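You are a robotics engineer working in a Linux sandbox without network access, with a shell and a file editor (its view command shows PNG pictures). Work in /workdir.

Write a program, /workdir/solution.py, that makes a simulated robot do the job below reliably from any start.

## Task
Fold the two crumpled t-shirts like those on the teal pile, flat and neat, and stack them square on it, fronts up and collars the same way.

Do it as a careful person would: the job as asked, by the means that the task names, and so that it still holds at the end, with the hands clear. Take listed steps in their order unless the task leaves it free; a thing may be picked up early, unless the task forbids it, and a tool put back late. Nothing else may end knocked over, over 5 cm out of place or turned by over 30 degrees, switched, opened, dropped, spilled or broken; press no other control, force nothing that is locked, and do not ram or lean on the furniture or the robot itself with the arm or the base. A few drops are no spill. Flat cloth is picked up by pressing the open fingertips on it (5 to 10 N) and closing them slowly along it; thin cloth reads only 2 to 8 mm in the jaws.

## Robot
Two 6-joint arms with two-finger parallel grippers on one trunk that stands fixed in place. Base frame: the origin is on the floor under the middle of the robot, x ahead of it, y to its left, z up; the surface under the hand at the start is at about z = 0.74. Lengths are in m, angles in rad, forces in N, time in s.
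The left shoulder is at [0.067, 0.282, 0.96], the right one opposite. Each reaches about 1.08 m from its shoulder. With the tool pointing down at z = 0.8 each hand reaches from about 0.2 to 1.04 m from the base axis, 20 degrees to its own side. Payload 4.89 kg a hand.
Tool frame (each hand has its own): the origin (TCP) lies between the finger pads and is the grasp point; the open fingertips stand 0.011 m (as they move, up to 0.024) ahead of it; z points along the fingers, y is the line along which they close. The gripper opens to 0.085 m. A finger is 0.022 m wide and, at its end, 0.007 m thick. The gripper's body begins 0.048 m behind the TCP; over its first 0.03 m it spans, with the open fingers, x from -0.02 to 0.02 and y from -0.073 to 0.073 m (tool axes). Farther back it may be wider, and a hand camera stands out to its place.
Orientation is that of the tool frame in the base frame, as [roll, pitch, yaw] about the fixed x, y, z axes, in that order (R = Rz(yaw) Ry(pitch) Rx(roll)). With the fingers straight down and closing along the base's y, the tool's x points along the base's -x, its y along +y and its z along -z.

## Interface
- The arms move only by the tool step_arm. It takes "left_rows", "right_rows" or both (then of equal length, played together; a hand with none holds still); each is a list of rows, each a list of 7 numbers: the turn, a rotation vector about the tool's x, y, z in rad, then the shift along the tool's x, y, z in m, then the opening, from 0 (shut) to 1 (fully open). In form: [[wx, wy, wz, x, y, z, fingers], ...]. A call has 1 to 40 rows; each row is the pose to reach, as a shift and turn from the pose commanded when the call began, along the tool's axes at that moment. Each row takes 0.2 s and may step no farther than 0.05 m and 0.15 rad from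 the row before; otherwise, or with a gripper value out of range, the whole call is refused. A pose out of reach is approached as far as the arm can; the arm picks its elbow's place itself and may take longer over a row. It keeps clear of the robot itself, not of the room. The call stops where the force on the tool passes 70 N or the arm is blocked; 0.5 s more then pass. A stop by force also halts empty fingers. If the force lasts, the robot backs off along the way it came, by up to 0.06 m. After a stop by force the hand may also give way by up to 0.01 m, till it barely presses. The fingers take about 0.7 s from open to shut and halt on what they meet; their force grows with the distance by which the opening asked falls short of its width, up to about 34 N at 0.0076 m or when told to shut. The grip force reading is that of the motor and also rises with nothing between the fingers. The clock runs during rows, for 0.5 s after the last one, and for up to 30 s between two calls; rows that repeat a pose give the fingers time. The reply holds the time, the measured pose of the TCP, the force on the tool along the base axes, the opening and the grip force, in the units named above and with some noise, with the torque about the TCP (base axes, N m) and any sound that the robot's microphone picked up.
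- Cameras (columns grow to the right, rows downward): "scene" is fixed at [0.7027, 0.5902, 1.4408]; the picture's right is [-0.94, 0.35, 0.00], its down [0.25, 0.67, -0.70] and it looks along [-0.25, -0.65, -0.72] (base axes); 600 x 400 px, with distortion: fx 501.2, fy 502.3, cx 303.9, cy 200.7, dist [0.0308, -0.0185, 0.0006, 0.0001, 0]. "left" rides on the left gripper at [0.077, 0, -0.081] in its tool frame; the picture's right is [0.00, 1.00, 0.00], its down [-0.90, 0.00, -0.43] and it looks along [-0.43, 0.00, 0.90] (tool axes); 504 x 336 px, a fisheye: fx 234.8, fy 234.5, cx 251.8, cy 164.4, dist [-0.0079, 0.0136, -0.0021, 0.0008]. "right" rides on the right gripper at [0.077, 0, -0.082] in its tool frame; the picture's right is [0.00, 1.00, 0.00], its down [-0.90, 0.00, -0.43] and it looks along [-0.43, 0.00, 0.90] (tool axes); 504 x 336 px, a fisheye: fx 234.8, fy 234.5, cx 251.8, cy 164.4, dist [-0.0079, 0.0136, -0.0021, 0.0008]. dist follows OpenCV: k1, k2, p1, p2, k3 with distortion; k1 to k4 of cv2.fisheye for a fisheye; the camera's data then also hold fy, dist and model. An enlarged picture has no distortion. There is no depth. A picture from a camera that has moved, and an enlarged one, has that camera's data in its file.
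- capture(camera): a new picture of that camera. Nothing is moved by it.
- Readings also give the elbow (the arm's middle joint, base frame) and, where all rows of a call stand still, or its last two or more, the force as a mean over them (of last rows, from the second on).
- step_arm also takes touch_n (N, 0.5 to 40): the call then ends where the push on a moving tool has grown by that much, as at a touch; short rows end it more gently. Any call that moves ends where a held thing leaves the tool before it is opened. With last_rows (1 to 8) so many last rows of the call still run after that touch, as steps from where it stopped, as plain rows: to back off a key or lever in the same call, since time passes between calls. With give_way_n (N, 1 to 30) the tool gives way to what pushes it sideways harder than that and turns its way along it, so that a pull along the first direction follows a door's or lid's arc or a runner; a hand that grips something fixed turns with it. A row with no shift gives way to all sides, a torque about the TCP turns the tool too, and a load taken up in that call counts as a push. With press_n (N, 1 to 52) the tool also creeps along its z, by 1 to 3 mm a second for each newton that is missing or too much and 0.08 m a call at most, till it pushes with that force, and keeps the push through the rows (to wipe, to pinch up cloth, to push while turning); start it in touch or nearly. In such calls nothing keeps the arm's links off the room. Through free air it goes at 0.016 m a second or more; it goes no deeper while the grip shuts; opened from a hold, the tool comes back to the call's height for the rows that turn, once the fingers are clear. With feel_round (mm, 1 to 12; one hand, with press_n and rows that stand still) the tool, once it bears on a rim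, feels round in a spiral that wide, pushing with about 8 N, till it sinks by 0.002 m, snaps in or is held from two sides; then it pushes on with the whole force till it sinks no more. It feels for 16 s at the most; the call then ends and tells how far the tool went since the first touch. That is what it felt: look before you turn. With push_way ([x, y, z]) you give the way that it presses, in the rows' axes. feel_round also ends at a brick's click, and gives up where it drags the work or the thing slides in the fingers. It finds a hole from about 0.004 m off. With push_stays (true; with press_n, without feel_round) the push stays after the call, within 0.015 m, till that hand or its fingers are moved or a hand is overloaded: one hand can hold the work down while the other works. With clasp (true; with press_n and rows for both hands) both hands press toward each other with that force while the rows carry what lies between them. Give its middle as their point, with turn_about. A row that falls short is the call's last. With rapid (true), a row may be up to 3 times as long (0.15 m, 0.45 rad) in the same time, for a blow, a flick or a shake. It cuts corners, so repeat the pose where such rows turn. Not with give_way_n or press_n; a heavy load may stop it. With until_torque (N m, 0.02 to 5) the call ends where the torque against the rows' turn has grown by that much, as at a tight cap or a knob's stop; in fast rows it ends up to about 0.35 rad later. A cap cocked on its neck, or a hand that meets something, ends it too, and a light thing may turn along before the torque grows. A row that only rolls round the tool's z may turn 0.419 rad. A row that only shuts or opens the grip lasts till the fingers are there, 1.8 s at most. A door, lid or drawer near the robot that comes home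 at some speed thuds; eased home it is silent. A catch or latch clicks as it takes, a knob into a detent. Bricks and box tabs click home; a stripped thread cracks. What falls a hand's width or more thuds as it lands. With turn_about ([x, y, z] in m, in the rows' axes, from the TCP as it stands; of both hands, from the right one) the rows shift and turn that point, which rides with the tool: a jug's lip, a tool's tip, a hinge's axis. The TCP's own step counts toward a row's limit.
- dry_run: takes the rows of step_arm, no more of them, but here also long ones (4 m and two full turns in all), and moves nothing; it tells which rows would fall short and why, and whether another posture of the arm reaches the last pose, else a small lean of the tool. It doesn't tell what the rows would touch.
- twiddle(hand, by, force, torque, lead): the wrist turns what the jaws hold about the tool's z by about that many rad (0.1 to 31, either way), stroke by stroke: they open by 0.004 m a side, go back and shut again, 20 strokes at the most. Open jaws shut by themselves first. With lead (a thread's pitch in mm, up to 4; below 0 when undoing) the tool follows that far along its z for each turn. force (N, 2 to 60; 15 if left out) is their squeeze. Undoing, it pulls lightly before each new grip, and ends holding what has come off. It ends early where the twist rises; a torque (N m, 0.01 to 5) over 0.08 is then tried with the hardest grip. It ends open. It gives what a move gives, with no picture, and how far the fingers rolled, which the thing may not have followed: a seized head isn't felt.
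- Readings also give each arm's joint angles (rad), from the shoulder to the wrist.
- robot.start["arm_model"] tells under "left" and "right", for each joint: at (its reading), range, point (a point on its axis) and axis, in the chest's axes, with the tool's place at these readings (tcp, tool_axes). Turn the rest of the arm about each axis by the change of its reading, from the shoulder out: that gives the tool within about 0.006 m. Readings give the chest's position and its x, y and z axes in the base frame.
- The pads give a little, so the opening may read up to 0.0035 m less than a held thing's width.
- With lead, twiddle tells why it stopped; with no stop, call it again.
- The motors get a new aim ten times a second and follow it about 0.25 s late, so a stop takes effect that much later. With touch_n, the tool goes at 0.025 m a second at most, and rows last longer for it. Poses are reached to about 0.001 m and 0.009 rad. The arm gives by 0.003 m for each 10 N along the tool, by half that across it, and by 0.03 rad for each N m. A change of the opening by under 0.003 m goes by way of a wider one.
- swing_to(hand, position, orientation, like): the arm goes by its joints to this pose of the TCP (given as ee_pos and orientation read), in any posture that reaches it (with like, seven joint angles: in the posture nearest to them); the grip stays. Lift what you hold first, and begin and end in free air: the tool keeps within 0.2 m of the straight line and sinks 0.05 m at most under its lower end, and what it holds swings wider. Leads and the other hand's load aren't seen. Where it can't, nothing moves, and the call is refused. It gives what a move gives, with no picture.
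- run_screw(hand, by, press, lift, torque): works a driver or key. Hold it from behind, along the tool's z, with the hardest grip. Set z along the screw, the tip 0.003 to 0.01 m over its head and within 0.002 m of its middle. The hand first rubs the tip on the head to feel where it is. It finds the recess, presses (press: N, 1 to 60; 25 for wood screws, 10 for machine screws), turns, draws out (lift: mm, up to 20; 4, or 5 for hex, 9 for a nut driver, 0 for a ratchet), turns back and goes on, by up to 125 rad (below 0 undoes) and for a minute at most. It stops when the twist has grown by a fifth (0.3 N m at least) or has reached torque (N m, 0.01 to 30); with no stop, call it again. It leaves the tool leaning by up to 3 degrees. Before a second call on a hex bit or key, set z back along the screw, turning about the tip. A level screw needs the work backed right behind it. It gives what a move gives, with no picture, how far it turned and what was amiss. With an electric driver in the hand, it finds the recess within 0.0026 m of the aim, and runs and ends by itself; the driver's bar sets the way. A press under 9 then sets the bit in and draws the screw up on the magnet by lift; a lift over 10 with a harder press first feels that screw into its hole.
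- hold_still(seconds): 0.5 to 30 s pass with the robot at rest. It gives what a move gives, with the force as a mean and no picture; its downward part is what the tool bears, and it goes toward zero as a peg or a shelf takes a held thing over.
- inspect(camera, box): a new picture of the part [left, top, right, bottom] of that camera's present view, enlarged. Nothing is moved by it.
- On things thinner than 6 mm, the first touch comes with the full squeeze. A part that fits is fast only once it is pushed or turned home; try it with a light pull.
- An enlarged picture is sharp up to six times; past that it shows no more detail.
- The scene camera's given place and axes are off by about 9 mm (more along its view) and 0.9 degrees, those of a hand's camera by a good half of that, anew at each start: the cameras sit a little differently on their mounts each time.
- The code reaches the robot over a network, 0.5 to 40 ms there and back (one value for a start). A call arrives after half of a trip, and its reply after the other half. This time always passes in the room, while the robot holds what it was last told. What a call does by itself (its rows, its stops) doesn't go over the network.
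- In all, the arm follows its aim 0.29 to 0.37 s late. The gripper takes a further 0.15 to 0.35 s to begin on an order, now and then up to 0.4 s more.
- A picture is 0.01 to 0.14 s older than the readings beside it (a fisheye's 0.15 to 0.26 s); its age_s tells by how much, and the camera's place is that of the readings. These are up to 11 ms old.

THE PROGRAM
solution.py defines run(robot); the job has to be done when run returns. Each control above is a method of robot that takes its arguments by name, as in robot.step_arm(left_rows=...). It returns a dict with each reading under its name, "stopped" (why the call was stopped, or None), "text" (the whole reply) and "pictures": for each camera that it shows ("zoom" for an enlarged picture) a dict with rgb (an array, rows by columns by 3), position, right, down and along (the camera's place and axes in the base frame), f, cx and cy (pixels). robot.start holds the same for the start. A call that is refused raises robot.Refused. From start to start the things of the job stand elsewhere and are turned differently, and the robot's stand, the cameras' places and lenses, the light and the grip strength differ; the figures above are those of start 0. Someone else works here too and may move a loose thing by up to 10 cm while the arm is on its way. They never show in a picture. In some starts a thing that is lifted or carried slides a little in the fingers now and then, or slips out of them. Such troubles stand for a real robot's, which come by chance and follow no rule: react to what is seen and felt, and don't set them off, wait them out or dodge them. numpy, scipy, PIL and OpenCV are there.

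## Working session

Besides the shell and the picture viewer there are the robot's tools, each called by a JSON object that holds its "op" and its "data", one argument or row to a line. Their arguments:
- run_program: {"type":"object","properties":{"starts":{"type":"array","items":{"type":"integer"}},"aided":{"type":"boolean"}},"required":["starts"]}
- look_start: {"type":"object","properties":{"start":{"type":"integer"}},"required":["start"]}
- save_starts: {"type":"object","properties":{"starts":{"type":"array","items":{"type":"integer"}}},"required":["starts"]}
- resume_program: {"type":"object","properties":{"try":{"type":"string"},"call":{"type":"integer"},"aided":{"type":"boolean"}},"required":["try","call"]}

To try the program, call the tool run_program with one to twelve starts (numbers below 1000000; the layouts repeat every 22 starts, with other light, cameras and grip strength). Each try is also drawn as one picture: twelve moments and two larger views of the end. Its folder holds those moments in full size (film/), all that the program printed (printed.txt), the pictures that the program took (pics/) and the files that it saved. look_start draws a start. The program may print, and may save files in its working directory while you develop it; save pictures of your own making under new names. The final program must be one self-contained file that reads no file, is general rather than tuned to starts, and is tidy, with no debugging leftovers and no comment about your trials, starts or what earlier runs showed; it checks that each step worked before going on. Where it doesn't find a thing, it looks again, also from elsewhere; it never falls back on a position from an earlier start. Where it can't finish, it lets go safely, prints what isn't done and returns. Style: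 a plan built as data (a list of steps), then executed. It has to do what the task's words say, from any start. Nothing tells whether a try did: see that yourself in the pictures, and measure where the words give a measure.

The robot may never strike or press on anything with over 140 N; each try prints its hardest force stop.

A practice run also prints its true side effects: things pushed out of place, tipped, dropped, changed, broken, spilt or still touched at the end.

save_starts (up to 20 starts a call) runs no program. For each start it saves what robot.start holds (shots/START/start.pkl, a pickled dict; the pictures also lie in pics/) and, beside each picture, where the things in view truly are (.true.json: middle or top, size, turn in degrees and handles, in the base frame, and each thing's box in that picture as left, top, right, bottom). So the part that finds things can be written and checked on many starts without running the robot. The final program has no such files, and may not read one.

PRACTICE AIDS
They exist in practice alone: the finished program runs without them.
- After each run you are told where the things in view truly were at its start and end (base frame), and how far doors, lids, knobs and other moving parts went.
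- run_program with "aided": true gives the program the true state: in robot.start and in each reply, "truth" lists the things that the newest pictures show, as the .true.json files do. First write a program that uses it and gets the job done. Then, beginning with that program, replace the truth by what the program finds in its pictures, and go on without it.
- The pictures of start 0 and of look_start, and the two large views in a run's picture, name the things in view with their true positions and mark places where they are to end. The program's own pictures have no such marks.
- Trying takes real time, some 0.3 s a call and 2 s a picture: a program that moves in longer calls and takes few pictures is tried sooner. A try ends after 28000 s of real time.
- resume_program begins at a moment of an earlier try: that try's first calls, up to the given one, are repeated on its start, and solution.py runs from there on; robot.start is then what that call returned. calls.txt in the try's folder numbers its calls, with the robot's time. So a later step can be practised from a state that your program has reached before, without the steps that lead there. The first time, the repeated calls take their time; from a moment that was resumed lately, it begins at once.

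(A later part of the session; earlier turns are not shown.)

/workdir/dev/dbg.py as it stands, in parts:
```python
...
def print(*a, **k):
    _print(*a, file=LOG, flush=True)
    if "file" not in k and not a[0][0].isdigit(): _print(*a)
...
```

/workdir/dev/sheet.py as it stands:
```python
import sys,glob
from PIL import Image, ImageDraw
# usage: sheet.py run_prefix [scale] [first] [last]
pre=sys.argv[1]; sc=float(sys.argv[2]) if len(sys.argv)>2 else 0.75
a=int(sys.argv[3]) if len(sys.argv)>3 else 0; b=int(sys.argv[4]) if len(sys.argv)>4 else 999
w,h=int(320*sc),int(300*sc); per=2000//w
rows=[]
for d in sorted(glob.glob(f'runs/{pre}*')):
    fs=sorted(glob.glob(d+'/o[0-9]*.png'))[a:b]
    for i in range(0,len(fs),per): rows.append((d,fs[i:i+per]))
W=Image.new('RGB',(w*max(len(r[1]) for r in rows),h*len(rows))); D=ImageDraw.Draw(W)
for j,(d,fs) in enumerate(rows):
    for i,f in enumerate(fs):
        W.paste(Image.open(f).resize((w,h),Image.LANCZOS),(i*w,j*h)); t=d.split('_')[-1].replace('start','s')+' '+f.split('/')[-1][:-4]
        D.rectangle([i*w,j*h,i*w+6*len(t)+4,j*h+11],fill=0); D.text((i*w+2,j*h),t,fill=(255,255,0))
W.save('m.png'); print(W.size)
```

View /workdir/m.png

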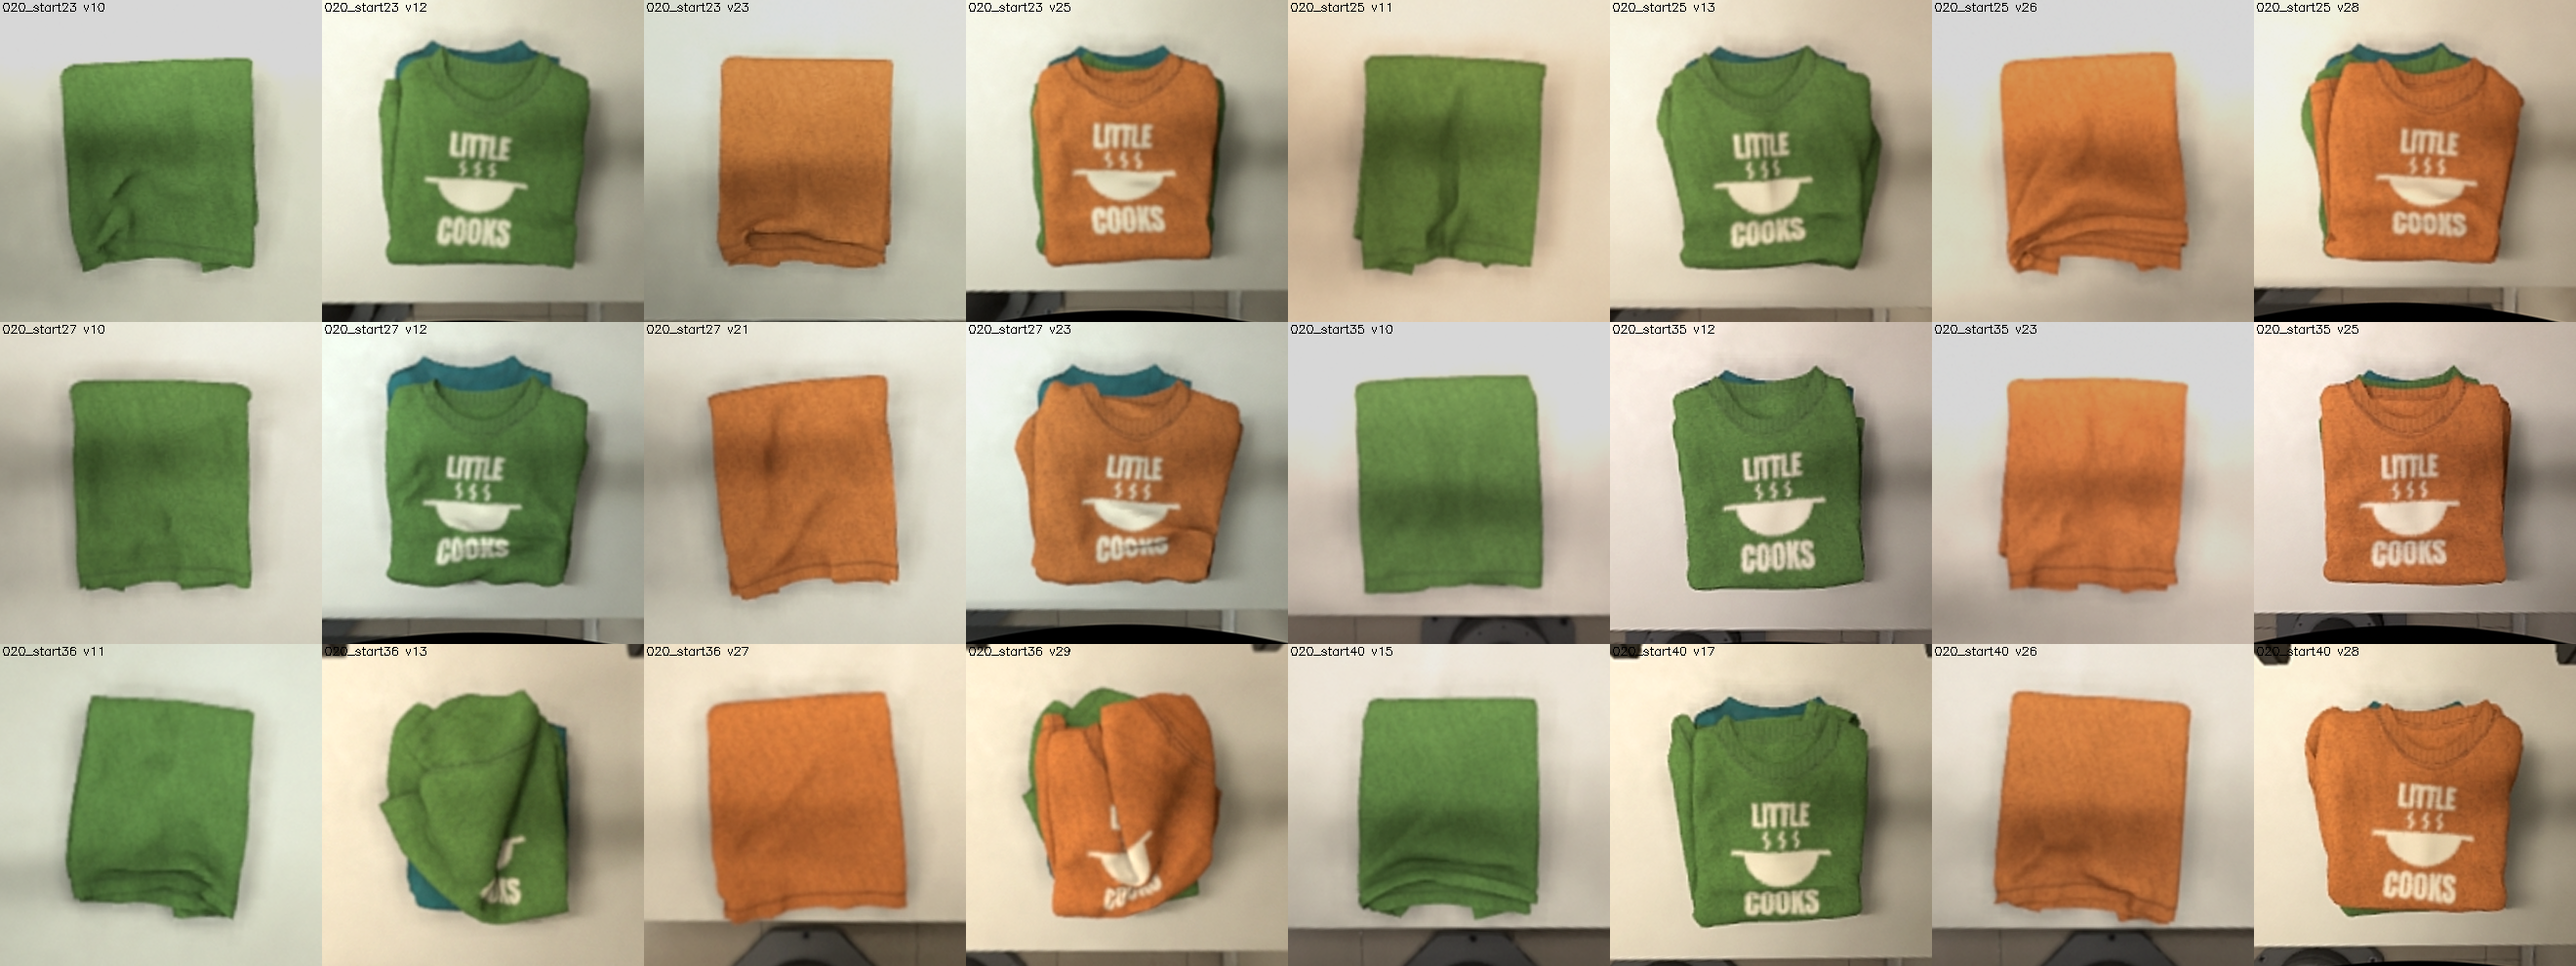

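View /workdir/runs/020_start27/film.png

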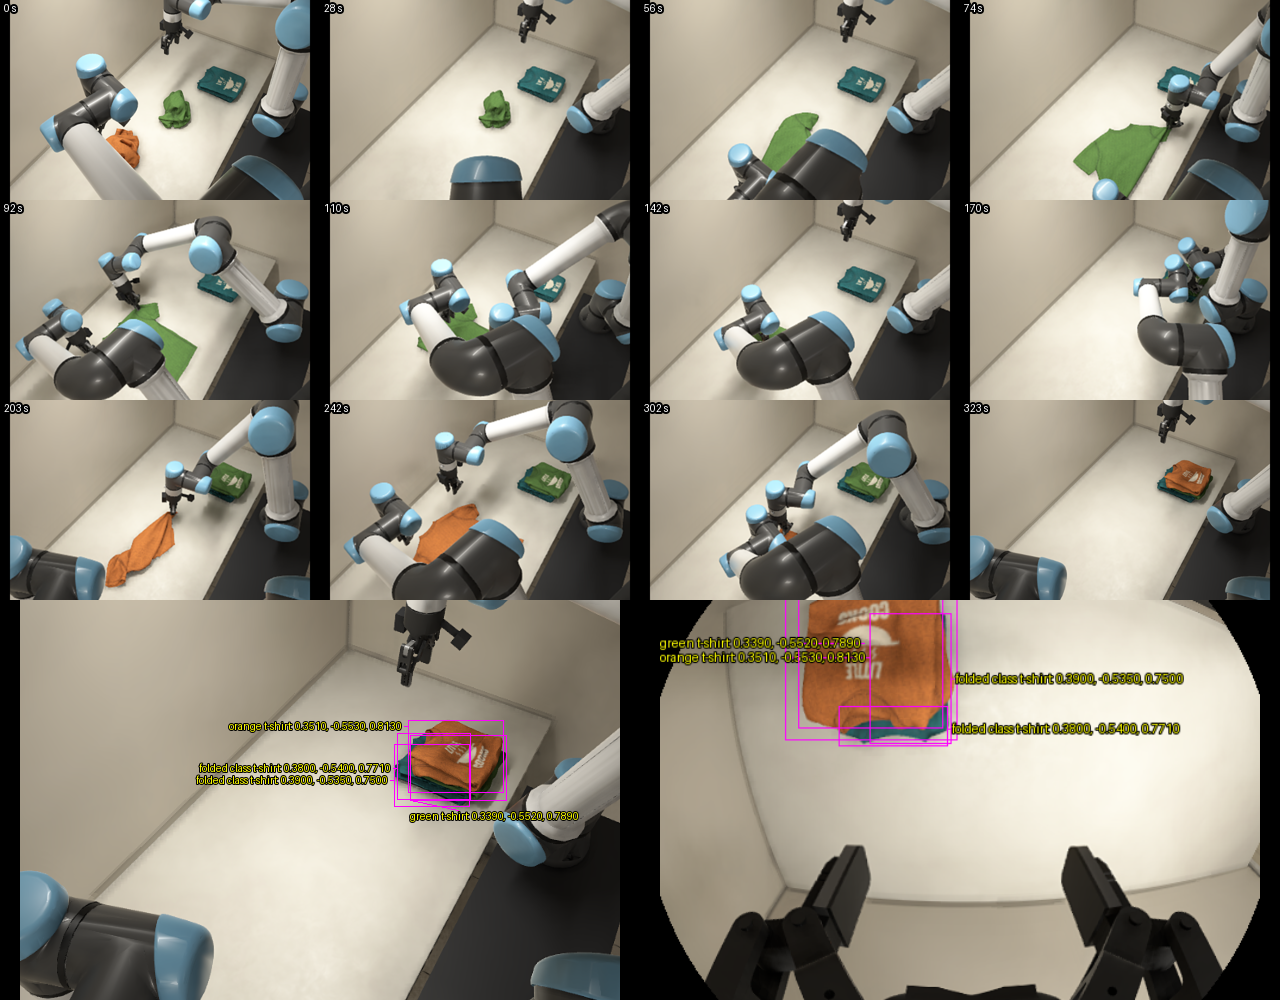

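```bash
cd /workdir && cat > dev/flaps.py <<'E'
import sys,glob,re,ast,numpy as np
for d in sorted(glob.glob(f'runs/{sys.argv[1]}*')):
    last=None; route=''
    for l in open(d+'/log.txt'):
        m=re.search(r'\] look o(\d+) (green|orange).*open (\S+) top (\S+) (\[\[.*\]\]) (\[.*\])',l)
        if m: last=m
        if '] route' in l: route=ast.literal_eval(re.search(r'route (\[[^\]]*\])',l)[1]).index(True)
        m=re.search(r'\] (package|stack) \[\s*(\S+)\s+(\S+)\s*\] (\S+) (\S+)',l)
        if m and last:
            o=np.array([float(m[2]),float(m[3])]); a=np.radians(float(m[4])); up=np.array([np.cos(a),np.sin(a)]); ac=np.array([-up[1],up[0]])
            f=lambda q:(np.round([(q[:2]-o)@ac*1000,(q[:2]-o)@up*1000,(q[2]-.74)*1000]).astype(int).tolist())
            print(d[5:],last[1],m[1][:5],'r%s'%route if m[1]=='stack' else '  ','open',last[3],'top',last[4],'hem',*[f(np.array(q)) for q in ast.literal_eval(last[5])[:2]],'sl',*[f(np.array(q)) for q in ast.literal_eval(last[5])[2:]],'neck',f(np.array(ast.literal_eval(last[6]))),m[5])
E
python3 dev/flaps.py 020; python3 dev/flaps.py 013; for s in 23 25 27 35 36 40; do echo "== $s"; grep -E "move |setback|STOP|^[0-9]+ s: (lay the .* flat|fold one|check)" runs/020_start$s/log.txt | sed -E 's/\|.*//; s/\[c([0-9]+) ([0-9]+)s\/[0-9]+\] move /\2:/' | tr '\n' ' ' | sed 's/  */ /g'; echo; done
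```

```text
020_start23 09 packa    open 0.28 top 0.776 hem [-34, 2, 2] [51, 17, 2] sl [-30, -106, 11] [61, -108, 16] neck [-2, -11, 2] 0.0051
020_start23 10 packa    open 0.28 top 0.776 hem [-33, -1, 2] [52, 14, 2] sl [-29, -109, 12] [63, -110, 16] neck [-1, -14, 2] 0.0047
020_start23 12 stack r1 open 0.29 top 0.817 hem [75, -31, 47] [-80, -22, 51] sl [28, -100, 68] [-48, -97, 55] neck [-3, -13, 43] 0.0083
020_start23 23 packa    open 0.26 top 0.778 hem [-37, 8, 2] [20, 6, 2] sl [64, -85, 11] [-60, -101, 18] neck [2, -9, 2] 0.0026
020_start23 23 packa    open 0.26 top 0.778 hem [-37, 8, 2] [20, 6, 2] sl [64, -85, 11] [-60, -101, 18] neck [2, -9, 2] 0.0026
020_start23 25 stack r1 open 0.25 top 0.843 hem [48, -31, 64] [-51, -30, 63] sl [-58, -75, 78] [52, -97, 79] neck [2, -20, 49] 0.0057
020_start25 10 packa    open 0.27 top 0.776 hem [-42, 15, 2] [26, 5, 2] sl [60, -91, 15] [-58, -107, 16] neck [-10, -7, 2] 0.0014
020_start25 11 packa    open 0.27 top 0.774 hem [-37, 16, 2] [26, 4, 3] sl [60, -92, 15] [-55, -104, 15] neck [-7, -8, 2] 0.0009
020_start25 13 stack r3 open 0.31 top 0.825 hem [104, -30, 40] [-106, -81, 2] sl [-91, -96, 51] [61, -108, 59] neck [4, -10, 43] 0.0097
020_start25 26 packa    open 0.26 top 0.778 hem [-55, 15, 2] [45, 12, 2] sl [45, -107, 9] [-73, -120, 15] neck [4, -9, 2] 0.001
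020_start25 26 packa    open 0.26 top 0.778 hem [-55, 15, 2] [45, 12, 2] sl [45, -107, 9] [-73, -120, 15] neck [4, -9, 2] 0.001
020_start25 28 stack r3 open 0.28 top 0.853 hem [103, -39, 68] [-98, -34, 39] sl [-79, -95, 74] [74, -119, 76] neck [-1, -19, 47] 0.0091
020_start27 09 packa    open 0.26 top 0.781 hem [-42, 8, 10] [31, 9, 2] sl [-34, -112, 14] [53, -105, 17] neck [-1, -15, 2] 0.0011
020_start27 10 packa    open 0.27 top 0.78 hem [-40, 11, 8] [32, 9, 2] sl [-34, -109, 13] [52, -104, 17] neck [0, -13, 2] 0.0018
020_start27 12 stack r3 open 0.28 top 0.821 hem [45, -39, 57] [-106, -51, 2] sl [18, -67, 61] [-41, -96, 49] neck [-3, -20, 43] 0.0077
020_start27 20 packa    open 0.26 top 0.777 hem [-57, 13, 2] [22, 4, 2] sl [-59, -96, 16] [36, -113, 15] neck [13, -7, 2] 0.0011
020_start27 21 packa    open 0.26 top 0.777 hem [-58, 10, 2] [19, 2, 2] sl [-61, -97, 14] [36, -115, 16] neck [13, -8, 2] 0.001
020_start27 23 stack r3 open 0.29 top 0.853 hem [93, -37, 59] [-119, -38, 42] sl [10, -42, 61] [-25, -110, 63] neck [-5, -22, 47] 0.011
020_start35 10 packa    open 0.28 top 0.775 hem [-40, 14, 2] [31, 11, 2] sl [77, -99, 11] [-59, -122, 14] neck [5, -12, 2] 0.0016
020_start35 10 packa    open 0.28 top 0.775 hem [-40, 14, 2] [31, 11, 2] sl [77, -99, 11] [-59, -122, 14] neck [5, -12, 2] 0.0016
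020_start35 12 stack r0 open 0.28 top 0.819 hem [73, -19, 54] [-47, -41, 56] sl [-58, -89, 64] [58, -115, 51] neck [-3, -10, 43] 0.0031
020_start35 22 packa    open 0.27 top 0.775 hem [-25, 14, 2] [33, 11, 4] sl [-37, -126, 10] [-64, -104, 18] neck [-11, -14, 2] 0.0012
020_start35 23 packa    open 0.27 top 0.777 hem [-20, 14, 2] [39, 10, 3] sl [-33, -125, 9] [-58, -103, 17] neck [-6, -12, 2] 0.0013
020_start35 25 stack r0 open 0.27 top 0.842 hem [44, -18, 59] [-70, -16, 62] sl [31, -114, 79] [55, -104, 71] neck [6, -17, 61] 0.0052
020_start36 10 packa    open 0.26 top 0.78 hem [-23, 3, 1] [38, 14, 2] sl [46, -100, 15] [-59, -78, 9] neck [-7, -12, 2] 0.0023
020_start36 11 packa    open 0.26 top 0.779 hem [-23, -1, 1] [35, 11, 2] sl [46, -104, 16] [-60, -80, 10] neck [-9, -15, 2] 0.0028
020_start36 13 stack r0 open 0.26 top 0.843 hem [56, -6, 38] [-63, -27, 47] sl [-57, -101, 60] [6, 11, 28] neck [15, -41, 46] 0.0098
020_start36 27 packa    open 0.28 top 0.777 hem [-48, 18, 2] [36, 12, 2] sl [71, -111, 11] [-43, -112, 16] neck [-5, -17, 2] 0.0045
020_start36 27 packa    open 0.28 top 0.777 hem [-48, 18, 2] [36, 12, 2] sl [71, -111, 11] [-43, -112, 16] neck [-5, -17, 2] 0.0045
020_start36 29 stack r0 open 0.26 top 0.866 hem [66, -12, 79] [-49, -14, 62] sl [-63, -7, 43] [43, -115, 79] neck [-27, -50, 88] 0.0072
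020_start40 15 packa    open 0.28 top 0.781 hem [-52, 19, 2] [37, 17, 5] sl [31, -103, 15] [-26, -134, 21] neck [2, -24, 2] 0.001
020_start40 15 packa    open 0.28 top 0.781 hem [-52, 19, 2] [37, 17, 5] sl [31, -103, 15] [-26, -134, 21] neck [2, -24, 2] 0.001
020_start40 17 stack r0 open 0.28 top 0.817 hem [94, -6, 50] [-56, -1, 53] sl [-35, -93, 50] [32, -111, 49] neck [-11, -19, 53] 0.0084
020_start40 26 packa    open 0.28 top 0.777 hem [-59, 20, 2] [39, 22, 2] sl [-26, -117, 14] [-71, -114, 18] neck [7, -22, 2] 0.0024
020_start40 26 packa    open 0.28 top 0.777 hem [-59, 20, 2] [39, 22, 2] sl [-26, -117, 14] [-71, -114, 18] neck [7, -22, 2] 0.0024
020_start40 28 stack r0 open 0.3 top 0.842 hem [98, -17, 52] [-63, -2, 68] sl [38, -92, 72] [107, -86, 72] neck [-9, -11, 62] 0.0101
013_start0 12 packa    open 0.27 top 0.778 hem [-31, 5, 2] [29, 10, 2] sl [61, -152, 17] [-45, -112, 13] neck [-4, -12, 2] 0.0009
013_start0 13 packa    open 0.26 top 0.775 hem [-24, 5, 2] [37, 11, 2] sl [67, -150, 17] [-40, -109, 13] neck [4, -11, 2] 0.0012
013_start0 15 stack r open 0.29 top 0.821 hem [89, -23, 43] [-71, -16, 46] sl [-68, -139, 51] [42, -104, 55] neck [-5, -9, 43] 0.0061
013_start13 21 packa    open 0.26 top 0.781 hem [-37, 21, 12] [36, -3, 2] sl [-53, -139, 12] [38, -106, 27] neck [-28, -17, 2] 0.0024
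013_start13 22 packa    open 0.26 top 0.782 hem [-36, 17, 12] [37, -5, 1] sl [-51, -142, 12] [40, -107, 26] neck [-26, -19, 2] 0.0031
013_start13 24 stack r open 0.28 top 0.82 hem [61, -6, 43] [-74, -46, 54] sl [52, -122, 57] [-48, -96, 50] neck [16, -7, 43] 0.0058
== 23
29 s: lay the first shirt flat 31:line 46:line 61:ends 80:shoulders 98 s: fold one side of the first shirt 170 s: check the first shirt on the pile 172 s: lay the second shirt flat 174:line 189:line 204:ends 222:shoulders 240:hem 262:shoulders 282:hem 303 s: fold one side of the second shirt 361 s: check the second shirt on the pile 
== 25
33 s: lay the first shirt flat 35:line 50:line 65:hem 86:shoulders 104:hem 121 s: fold one side of the first shirt 195 s: check the first shirt on the pile 198 s: lay the second shirt flat 201:line 215:line 231:ends 249:hem 268:shoulders 287:hem 304:hem 322:hem 340 s: fold one side of the second shirt setback: a hand did not get to the cloth 343 s: fold one side of the second shirt 404 s: check the second shirt on the pile 
== 27
30 s: lay the first shirt flat 31:line 46:line 61:ends 78:shoulders 97 s: fold one side of the first shirt 173 s: check the first shirt on the pile 176 s: lay the second shirt flat 179:line 192:line 207:ends 225:shoulders 245 s: fold one side of the second shirt 319 s: check the second shirt on the pile 
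== 35
29 s: lay the first shirt flat 32:line 47:line 61:line 75:ends 92:hem 111 s: fold one side of the first shirt 171 s: check the first shirt on the pile 173 s: lay the second shirt flat 175:line 190:line 204:ends 223:corners 243:shoulders 264:hem 283 s: fold one side of the second shirt 357 s: check the second shirt on the pile 
== 36
34 s: lay the first shirt flat 35:line 50:line 65:ends 82:shoulders 103:hem 122 s: fold one side of the first shirt 196 s: check the first shirt on the pile 198 s: lay the second shirt flat 200:line 215:line 229:ends 247:shoulders 268:hem setback: the cloth has slipped from a hand 285 s: lay the second shirt flat 287:line 302:ends 319:corners 337:hem 356 s: fold one side of the second shirt setback: a hand did not get to the cloth 359 s: fold one side of the second shirt 422 s: check the second shirt on the pile 
== 40
29 s: lay the first shirt flat 30:line 45:line 60:ends 77:corners 97:hem 115:hem 133:line 148:ends 167:shoulders 188:hem 211 s: fold one side of the first shirt 270 s: check the first shirt on the pile 272 s: lay the second shirt flat 275:line 288:line 304:ends 323:corners 341:hem 359 s: fold one side of the second shirt 421 s: check the second shirt on the pile 
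```

```bash
cd /workdir && python3 dev/sheet.py 020 0.42
```

```text
(1876, 1638)
```

View /workdir/m.png

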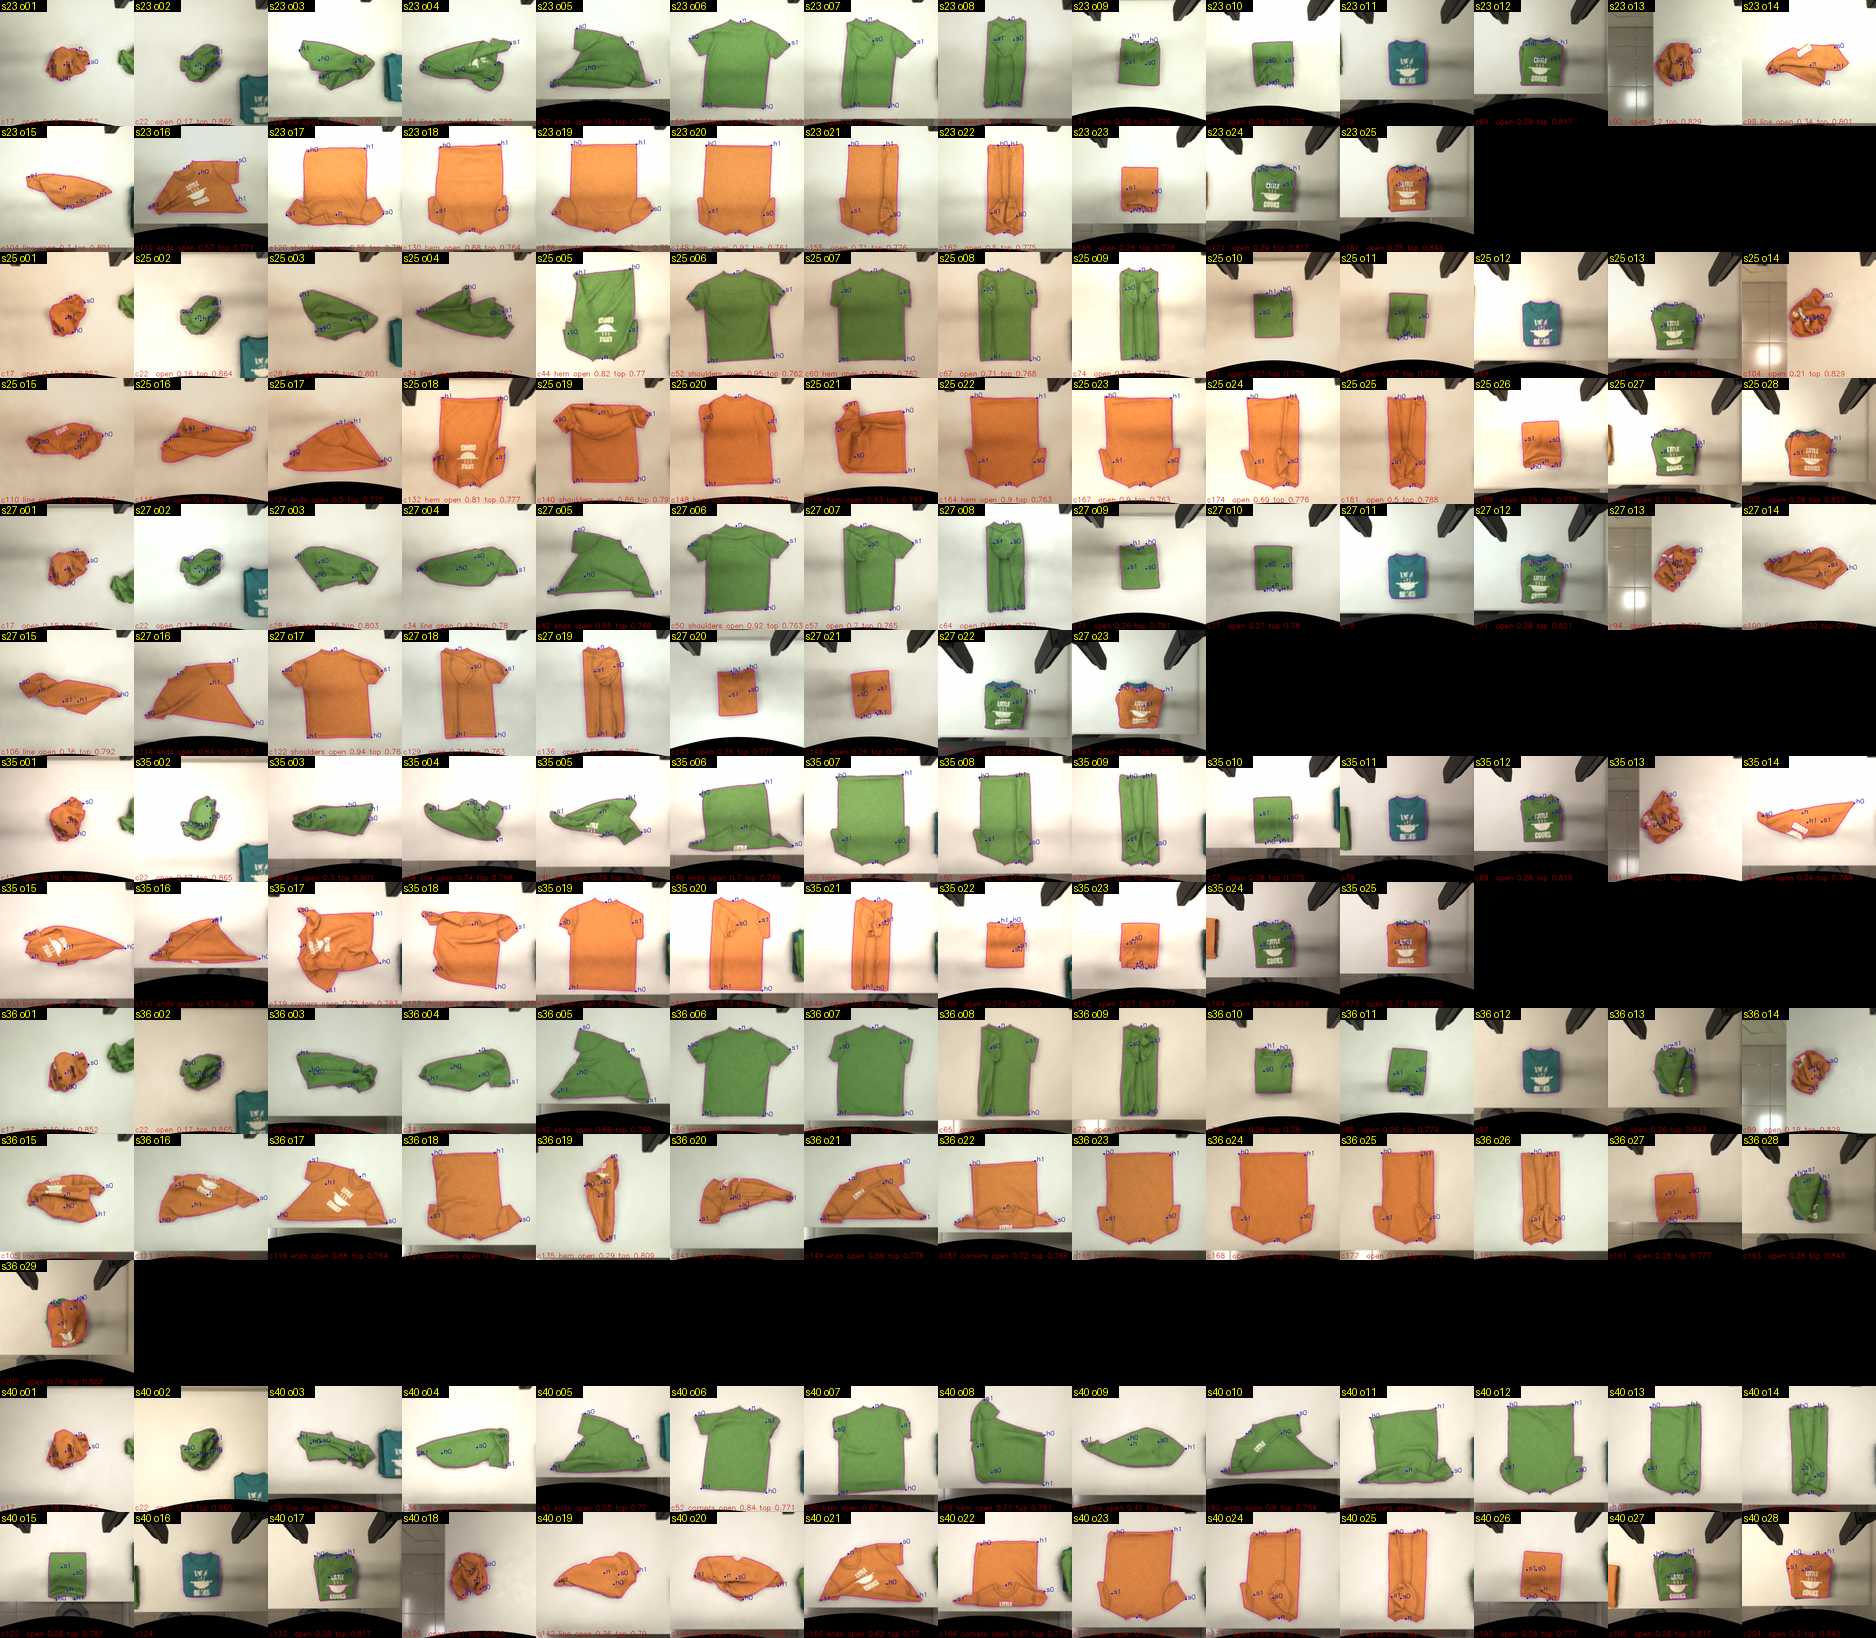

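```bash
cd /workdir; ls; ls dev; wc -l dev/p*.py dev/dbg.py; cat dev/build.sh; cat dev/p0_head.py; cat dev/p1_arms.py
```

```text
dev
m.png
m2.png
m3.png
m_hand.png
m_scene.png
pics
runs
shots
solution.py
start0
base.py
big.py
build.sh
cal_eval.py
cal_test.py
dbg.py
ds.py
e1.py
e2.py
e2lib.py
e3.py
e4.py
e5.py
e6.py
e7.py
e8.py
f1.py
f2.py
flaps.py
h.py
lg.py
lib.py
mock.py
mont.py
old
orc.py
orc2.py
orc3.py
orc_show.py
p0_head.py
p1_arms.py
p2_eyes.py
p2b_shirt.py
p3_cell.py
p4_steps.py
rec.py
sheet.py
st.py
state.py
stk.py
t_collar.py
t_hem.py
t_table.py
v13
v20
vis.py
   76 dev/p0_head.py
  169 dev/p1_arms.py
  215 dev/p2_eyes.py
  176 dev/p2b_shirt.py
  292 dev/p3_cell.py
  350 dev/p4_steps.py
   61 dev/dbg.py
 1339 total
#!/bin/bash
# build.sh [extra files]; without any, the tidy version
cd /workdir; P="dev/p0_head.py dev/p1_arms.py dev/p2_eyes.py dev/p2b_shirt.py dev/p3_cell.py dev/p4_steps.py"
if [ $# -eq 0 ]; then cat $P | grep -vE '^\s*(self|cell)\.note\(' > solution.py; else cat $P "$@" > solution.py; fi
python3 -c "import runpy,os; os.chdir('/tmp'); runpy.run_path('/workdir/solution.py')" && date
"""Folds two crumpled t-shirts and stacks them on the teal pile.

Each shirt is worked open till it lies flat on its front, folded at both sides and in half, and laid on the pile
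front up. All is seen with the hand cameras, as outlines on the table. Every step begins with a look that checks
the step before; where that one did not hold, the shirt is laid flat anew.
"""
from collections import namedtuple

import cv2
import numpy as np
from scipy.ndimage import map_coordinates
from scipy.optimize import least_squares
from scipy.spatial.transform import Rotation

HANDS = ("left", "right")
SIDE = {"left": 1, "right": -1}
OTHER = {"left": "right", "right": "left"}
TABLE_Z = 0.74
X, Y = np.array([1.0, 0.0]), np.array([0.0, 1.0])


class Setback(Exception):
    """A move did not work; its step can be tried again."""


class Undone(Setback):
    """The shirt does not lie as the steps so far should have left it."""


class OutOfTime(Exception):
    """There is no time for another try."""


def unit(v):
    v = np.asarray(v, float)
    return v / (np.linalg.norm(v) + 1e-12)


def perp(v):
    """v turned a quarter to the left."""
    return np.array([-v[1], v[0]])


def heading(v):
    return float(np.degrees(np.arctan2(v[1], v[0])))


def direction(degrees):
    return np.array([np.cos(np.radians(degrees)), np.sin(np.radians(degrees))])


def wrap(degrees, period=360):
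    return (degrees + period / 2) % period - period / 2


def dist(a, b):
    return float(np.linalg.norm(np.subtract(a, b)))


def over(xy, height):
    """The point that high over the table."""
    return np.array([xy[0], xy[1], TABLE_Z + height])


def turn(axis, degrees):
    return cv2.Rodrigues(unit(axis) * np.radians(degrees))[0]


def polyline(points, spacing=0.006):
    """Evenly spaced points along the line through the given ones."""
    points = np.asarray(points, float)
    run = np.r_[0, np.cumsum(np.linalg.norm(np.diff(points, axis=0), axis=1))]
    at = np.linspace(0, run[-1], max(2, int(round(run[-1] / spacing)) + 1))
    return np.c_[np.interp(at, run, points[:, 0]), np.interp(at, run, points[:, 1])]


ARM_BASE = {"left": np.array([0.06, 0.42]), "right": np.array([0.06, -0.42])}
TIP = 0.024  # places of a hand are those of its shut fingertips, this far ahead of the TCP
SHOULDER_Z, ARM_OFFSET, WRIST_LINK, TOOL_LINK = 0.96, 0.133, 0.1, 0.242 + TIP
ARM_FOLDED, ARM_STRETCHED = 0.175, 0.795  # from the shoulder to the wrist
MOST_LEAN = 38  # degrees; with more the wrist comes near the table
FAST, BRISK, SLOW = 0.135, 0.09, 0.045  # m a row
JAWS = 0.085


def pointing_down(yaw=0.0, pitch=0.0, roll=0.0):
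    """The tool's axes; with yaw 0 the fingers close along y and the camera faces away from the robot."""
    return turn((0, 0, 1), yaw) @ turn((0, 1, 0), -pitch) @ turn((1, 0, 0), roll) @ np.diag([-1.0, 1.0, -1.0])


def arm_plane(hand, xy):
    """Heading (degrees) of the arm that reaches xy, and how far out along it xy lies."""
    d = np.asarray(xy[:2]) - ARM_BASE[hand]
    r = max(np.linalg.norm(d), ARM_OFFSET + 0.01)
    return heading(d) + SIDE[hand] * np.degrees(np.arcsin(ARM_OFFSET / r)), np.sqrt(r * r - ARM_OFFSET ** 2)


def out_of_reach(hand, p, axes):
    """1 for a pose that is too far, -1 for one that is too near, else 0."""
    wrist = p - TOOL_LINK * axes[:, 2]
    way, out = arm_plane(hand, wrist)
    link = WRIST_LINK * unit([-axes[2, 2], axes[:2, 2] @ direction(way)])
    length = np.hypot(out - link[0], wrist[2] - link[1] - SHOULDER_Z)
    return 1 if length > ARM_STRETCHED else -1 if length < ARM_FOLDED or out < ARM_OFFSET else 0


def leaning(hand, p, axes, degrees):
    """The axes with the fingers leant outward, away from the arm's base."""
    return turn((*-perp(direction(arm_plane(hand, p)[0])), 0), degrees) @ axes


def lean_needed(hand, p, axes=pointing_down()):
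    """By how many degrees the fingers have to lean outward (below zero: inward) to reach p."""
    sign = out_of_reach(hand, p, axes)
    low, high = 0.0, 80.0 * sign
    for _ in range(9 * abs(sign)):
        mid = (low + high) / 2
        low, high = (mid, high) if out_of_reach(hand, p, leaning(hand, p, axes, mid)) == sign else (low, mid)
    return high


def reaching(hand, p, axes):
    """The tool's axes nearest to the given ones with which the hand reaches p."""
    return leaning(hand, p, axes, lean_needed(hand, p, axes))


def level_pitch(hand, p, yaw):
    """The pitch that does most of the leaning, for a pitch leaves the two fingertips level."""
    return min(range(-35, 36, 5), key=lambda a: 6 * abs(lean_needed(hand, p, pointing_down(yaw, a))) + abs(a))


def clearance(places):
    """The gap, seen from above, between the middle lines of the two arms with their hands at these places."""
    lines = []
    for hand, xy in places.items():
        way = direction(arm_plane(hand, xy)[0])
        wrist = xy[:2] - WRIST_LINK * way
        lines.append(polyline([xy[:2], wrist, wrist + SIDE[hand] * ARM_OFFSET * perp(way), ARM_BASE[hand]], 0.02))
    return np.linalg.norm(lines[0][:, None] - lines[1], axis=2).min()


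def workable(places):
    """Whether the hands get down to these places on the table."""
    return all(abs(lean_needed(h, over(xy, 0))) <= MOST_LEAN for h, xy in places.items())


def handiest(xy):
    return min(HANDS, key=lambda h: dist(xy, ARM_BASE[h]))


class Aim:
    """Where a hand is to go and how wide it is to open; what is None stays. The tool leans where it must to reach."""

    def __init__(self, p=None, yaw=None, pitch=None, roll=None, width=None):
        self.p, self.angles, self.width = p, (yaw, pitch, roll), width

    def angles_after(self, before):
        return np.array([old if new is None else new for old, new in zip(before, self.angles)], float)


class Arms:
    """Turns aims in the base frame into rows for step_arm."""

    def __init__(self, robot):
        self.robot, self.reading = robot, robot.start
        self.width = {h: self.opening(h) for h in HANDS}
        self.angles = {h: np.array([wrap(heading(self.axes(h)[:2, 1]) - 90), 0, 0]) for h in HANDS}

    def place(self, hand):
        return self.reading[hand + "_ee_pos"] + TIP * self.axes(hand)[:, 2]

    def axes(self, hand):
        return Rotation.from_euler("xyz", self.reading[hand + "_orientation"]).as_matrix()

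    def yaw(self, hand):
        return self.angles[hand][0]

    def opening(self, hand):
        return self.reading[hand + "_opening"]

    def move(self, *legs, step=FAST, hold=0, **options):
        """Runs through the legs, each a dict of aims by hand, with "step" or "rows" if it has its own pace."""
        if max(leg.get("step", step) for leg in legs) > SLOW:
            options["rapid"] = True
        tracks, self.angles = self._tracks(legs, step, 0.42 if "rapid" in options else 0.14)
        tracks = {h: t + t[-1:] * hold for h, t in tracks.items()}
        for first in range(0, max(map(len, tracks.values())), 40):
            part = {h: t[first:first + 40] for h, t in tracks.items()}
            self.reading = self.robot.step_arm(**self._rows(part), **options)
            self.width.update({h: t[-1][2] for h, t in part.items()})
            if self.reading["stopped"]:
                break
        return self.reading["stopped"]

    def have_room(self, *legs):
        """Whether the arms could run through the legs without meeting; nothing moves."""
        tracks = {h: t[::-1 - len(t) // 40][::-1] for h, t in self._tracks(legs, SLOW, 0.42)[0].items()}
        return "would meet" not in self.robot.dry_run(**self._rows(tracks))["text"]

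    def _tracks(self, legs, step, turn_a_row):
        """The poses, row by row, of the hands that the legs name, and the angles that they end with."""
        hands = [h for h in HANDS if any(h in leg for leg in legs)]
        tracks, angles = {h: [(self.place(h), self.axes(h), self.width[h])] for h in hands}, dict(self.angles)
        for leg in legs:
            aims, pace = {h: leg.get(h, Aim()) for h in hands}, leg.get("step", step)
            least = [int(dist(tracks[h][-1][0], aim.p) / pace) for h, aim in aims.items() if aim.p is not None]
            for count in range(max([leg.get("rows", 1)] + least), 200):
                pieces = {h: self._piece(h, tracks[h][-1], angles[h], aim, count) for h, aim in aims.items()}
                if all(self._within(tracks[h][-1:] + pieces[h], pace, turn_a_row) for h in hands):
                    break
            for h, aim in aims.items():
                tracks[h] += pieces[h]
                angles[h] = aim.angles_after(angles[h])
        return {h: t[1:] for h, t in tracks.items()}, angles

    @staticmethod
    def _piece(hand, start, angles0, aim, count):
        """So many poses from start to the aim."""
        p0, axes0, width0 = start
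        p1 = p0 if aim.p is None else np.asarray(aim.p, float)
        width1 = width0 if aim.width is None else aim.width
        angles1 = aim.angles_after(angles0)

        def plain(share):
            return reaching(hand, p0 + share * (p1 - p0), pointing_down(*(angles0 + share * (angles1 - angles0))))

        off = Rotation.from_matrix(plain(0).T @ axes0).as_rotvec()
        fading = aim.p is not None or aim.angles != (None, None, None)
        return [(p0 + s * (p1 - p0), plain(s) @ Rotation.from_rotvec(off * (1 - s * fading)).as_matrix(),
                 width0 + s * (width1 - width0)) for s in np.arange(1, count + 1) / count]

    @staticmethod
    def _within(track, shift, angle):
        return all(dist(a[0], b[0]) <= shift + 1e-6 and np.trace(a[1].T @ b[1]) >= 1 + 2 * np.cos(angle)
                   for a, b in zip(track, track[1:]))

    def _rows(self, tracks):
        rows = {}
        for hand, track in tracks.items():
            tcp, axes0 = self.reading[hand + "_ee_pos"], self.axes(hand)
            rows[hand + "_rows"] = [[*Rotation.from_matrix(axes0.T @ axes).as_rotvec().tolist(),
                                     *(axes0.T @ (p - TIP * axes[:, 2] - tcp)).tolist(),
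                                     float(np.clip(width / JAWS, 0, 1))] for p, axes, width in track]
        return rows
```

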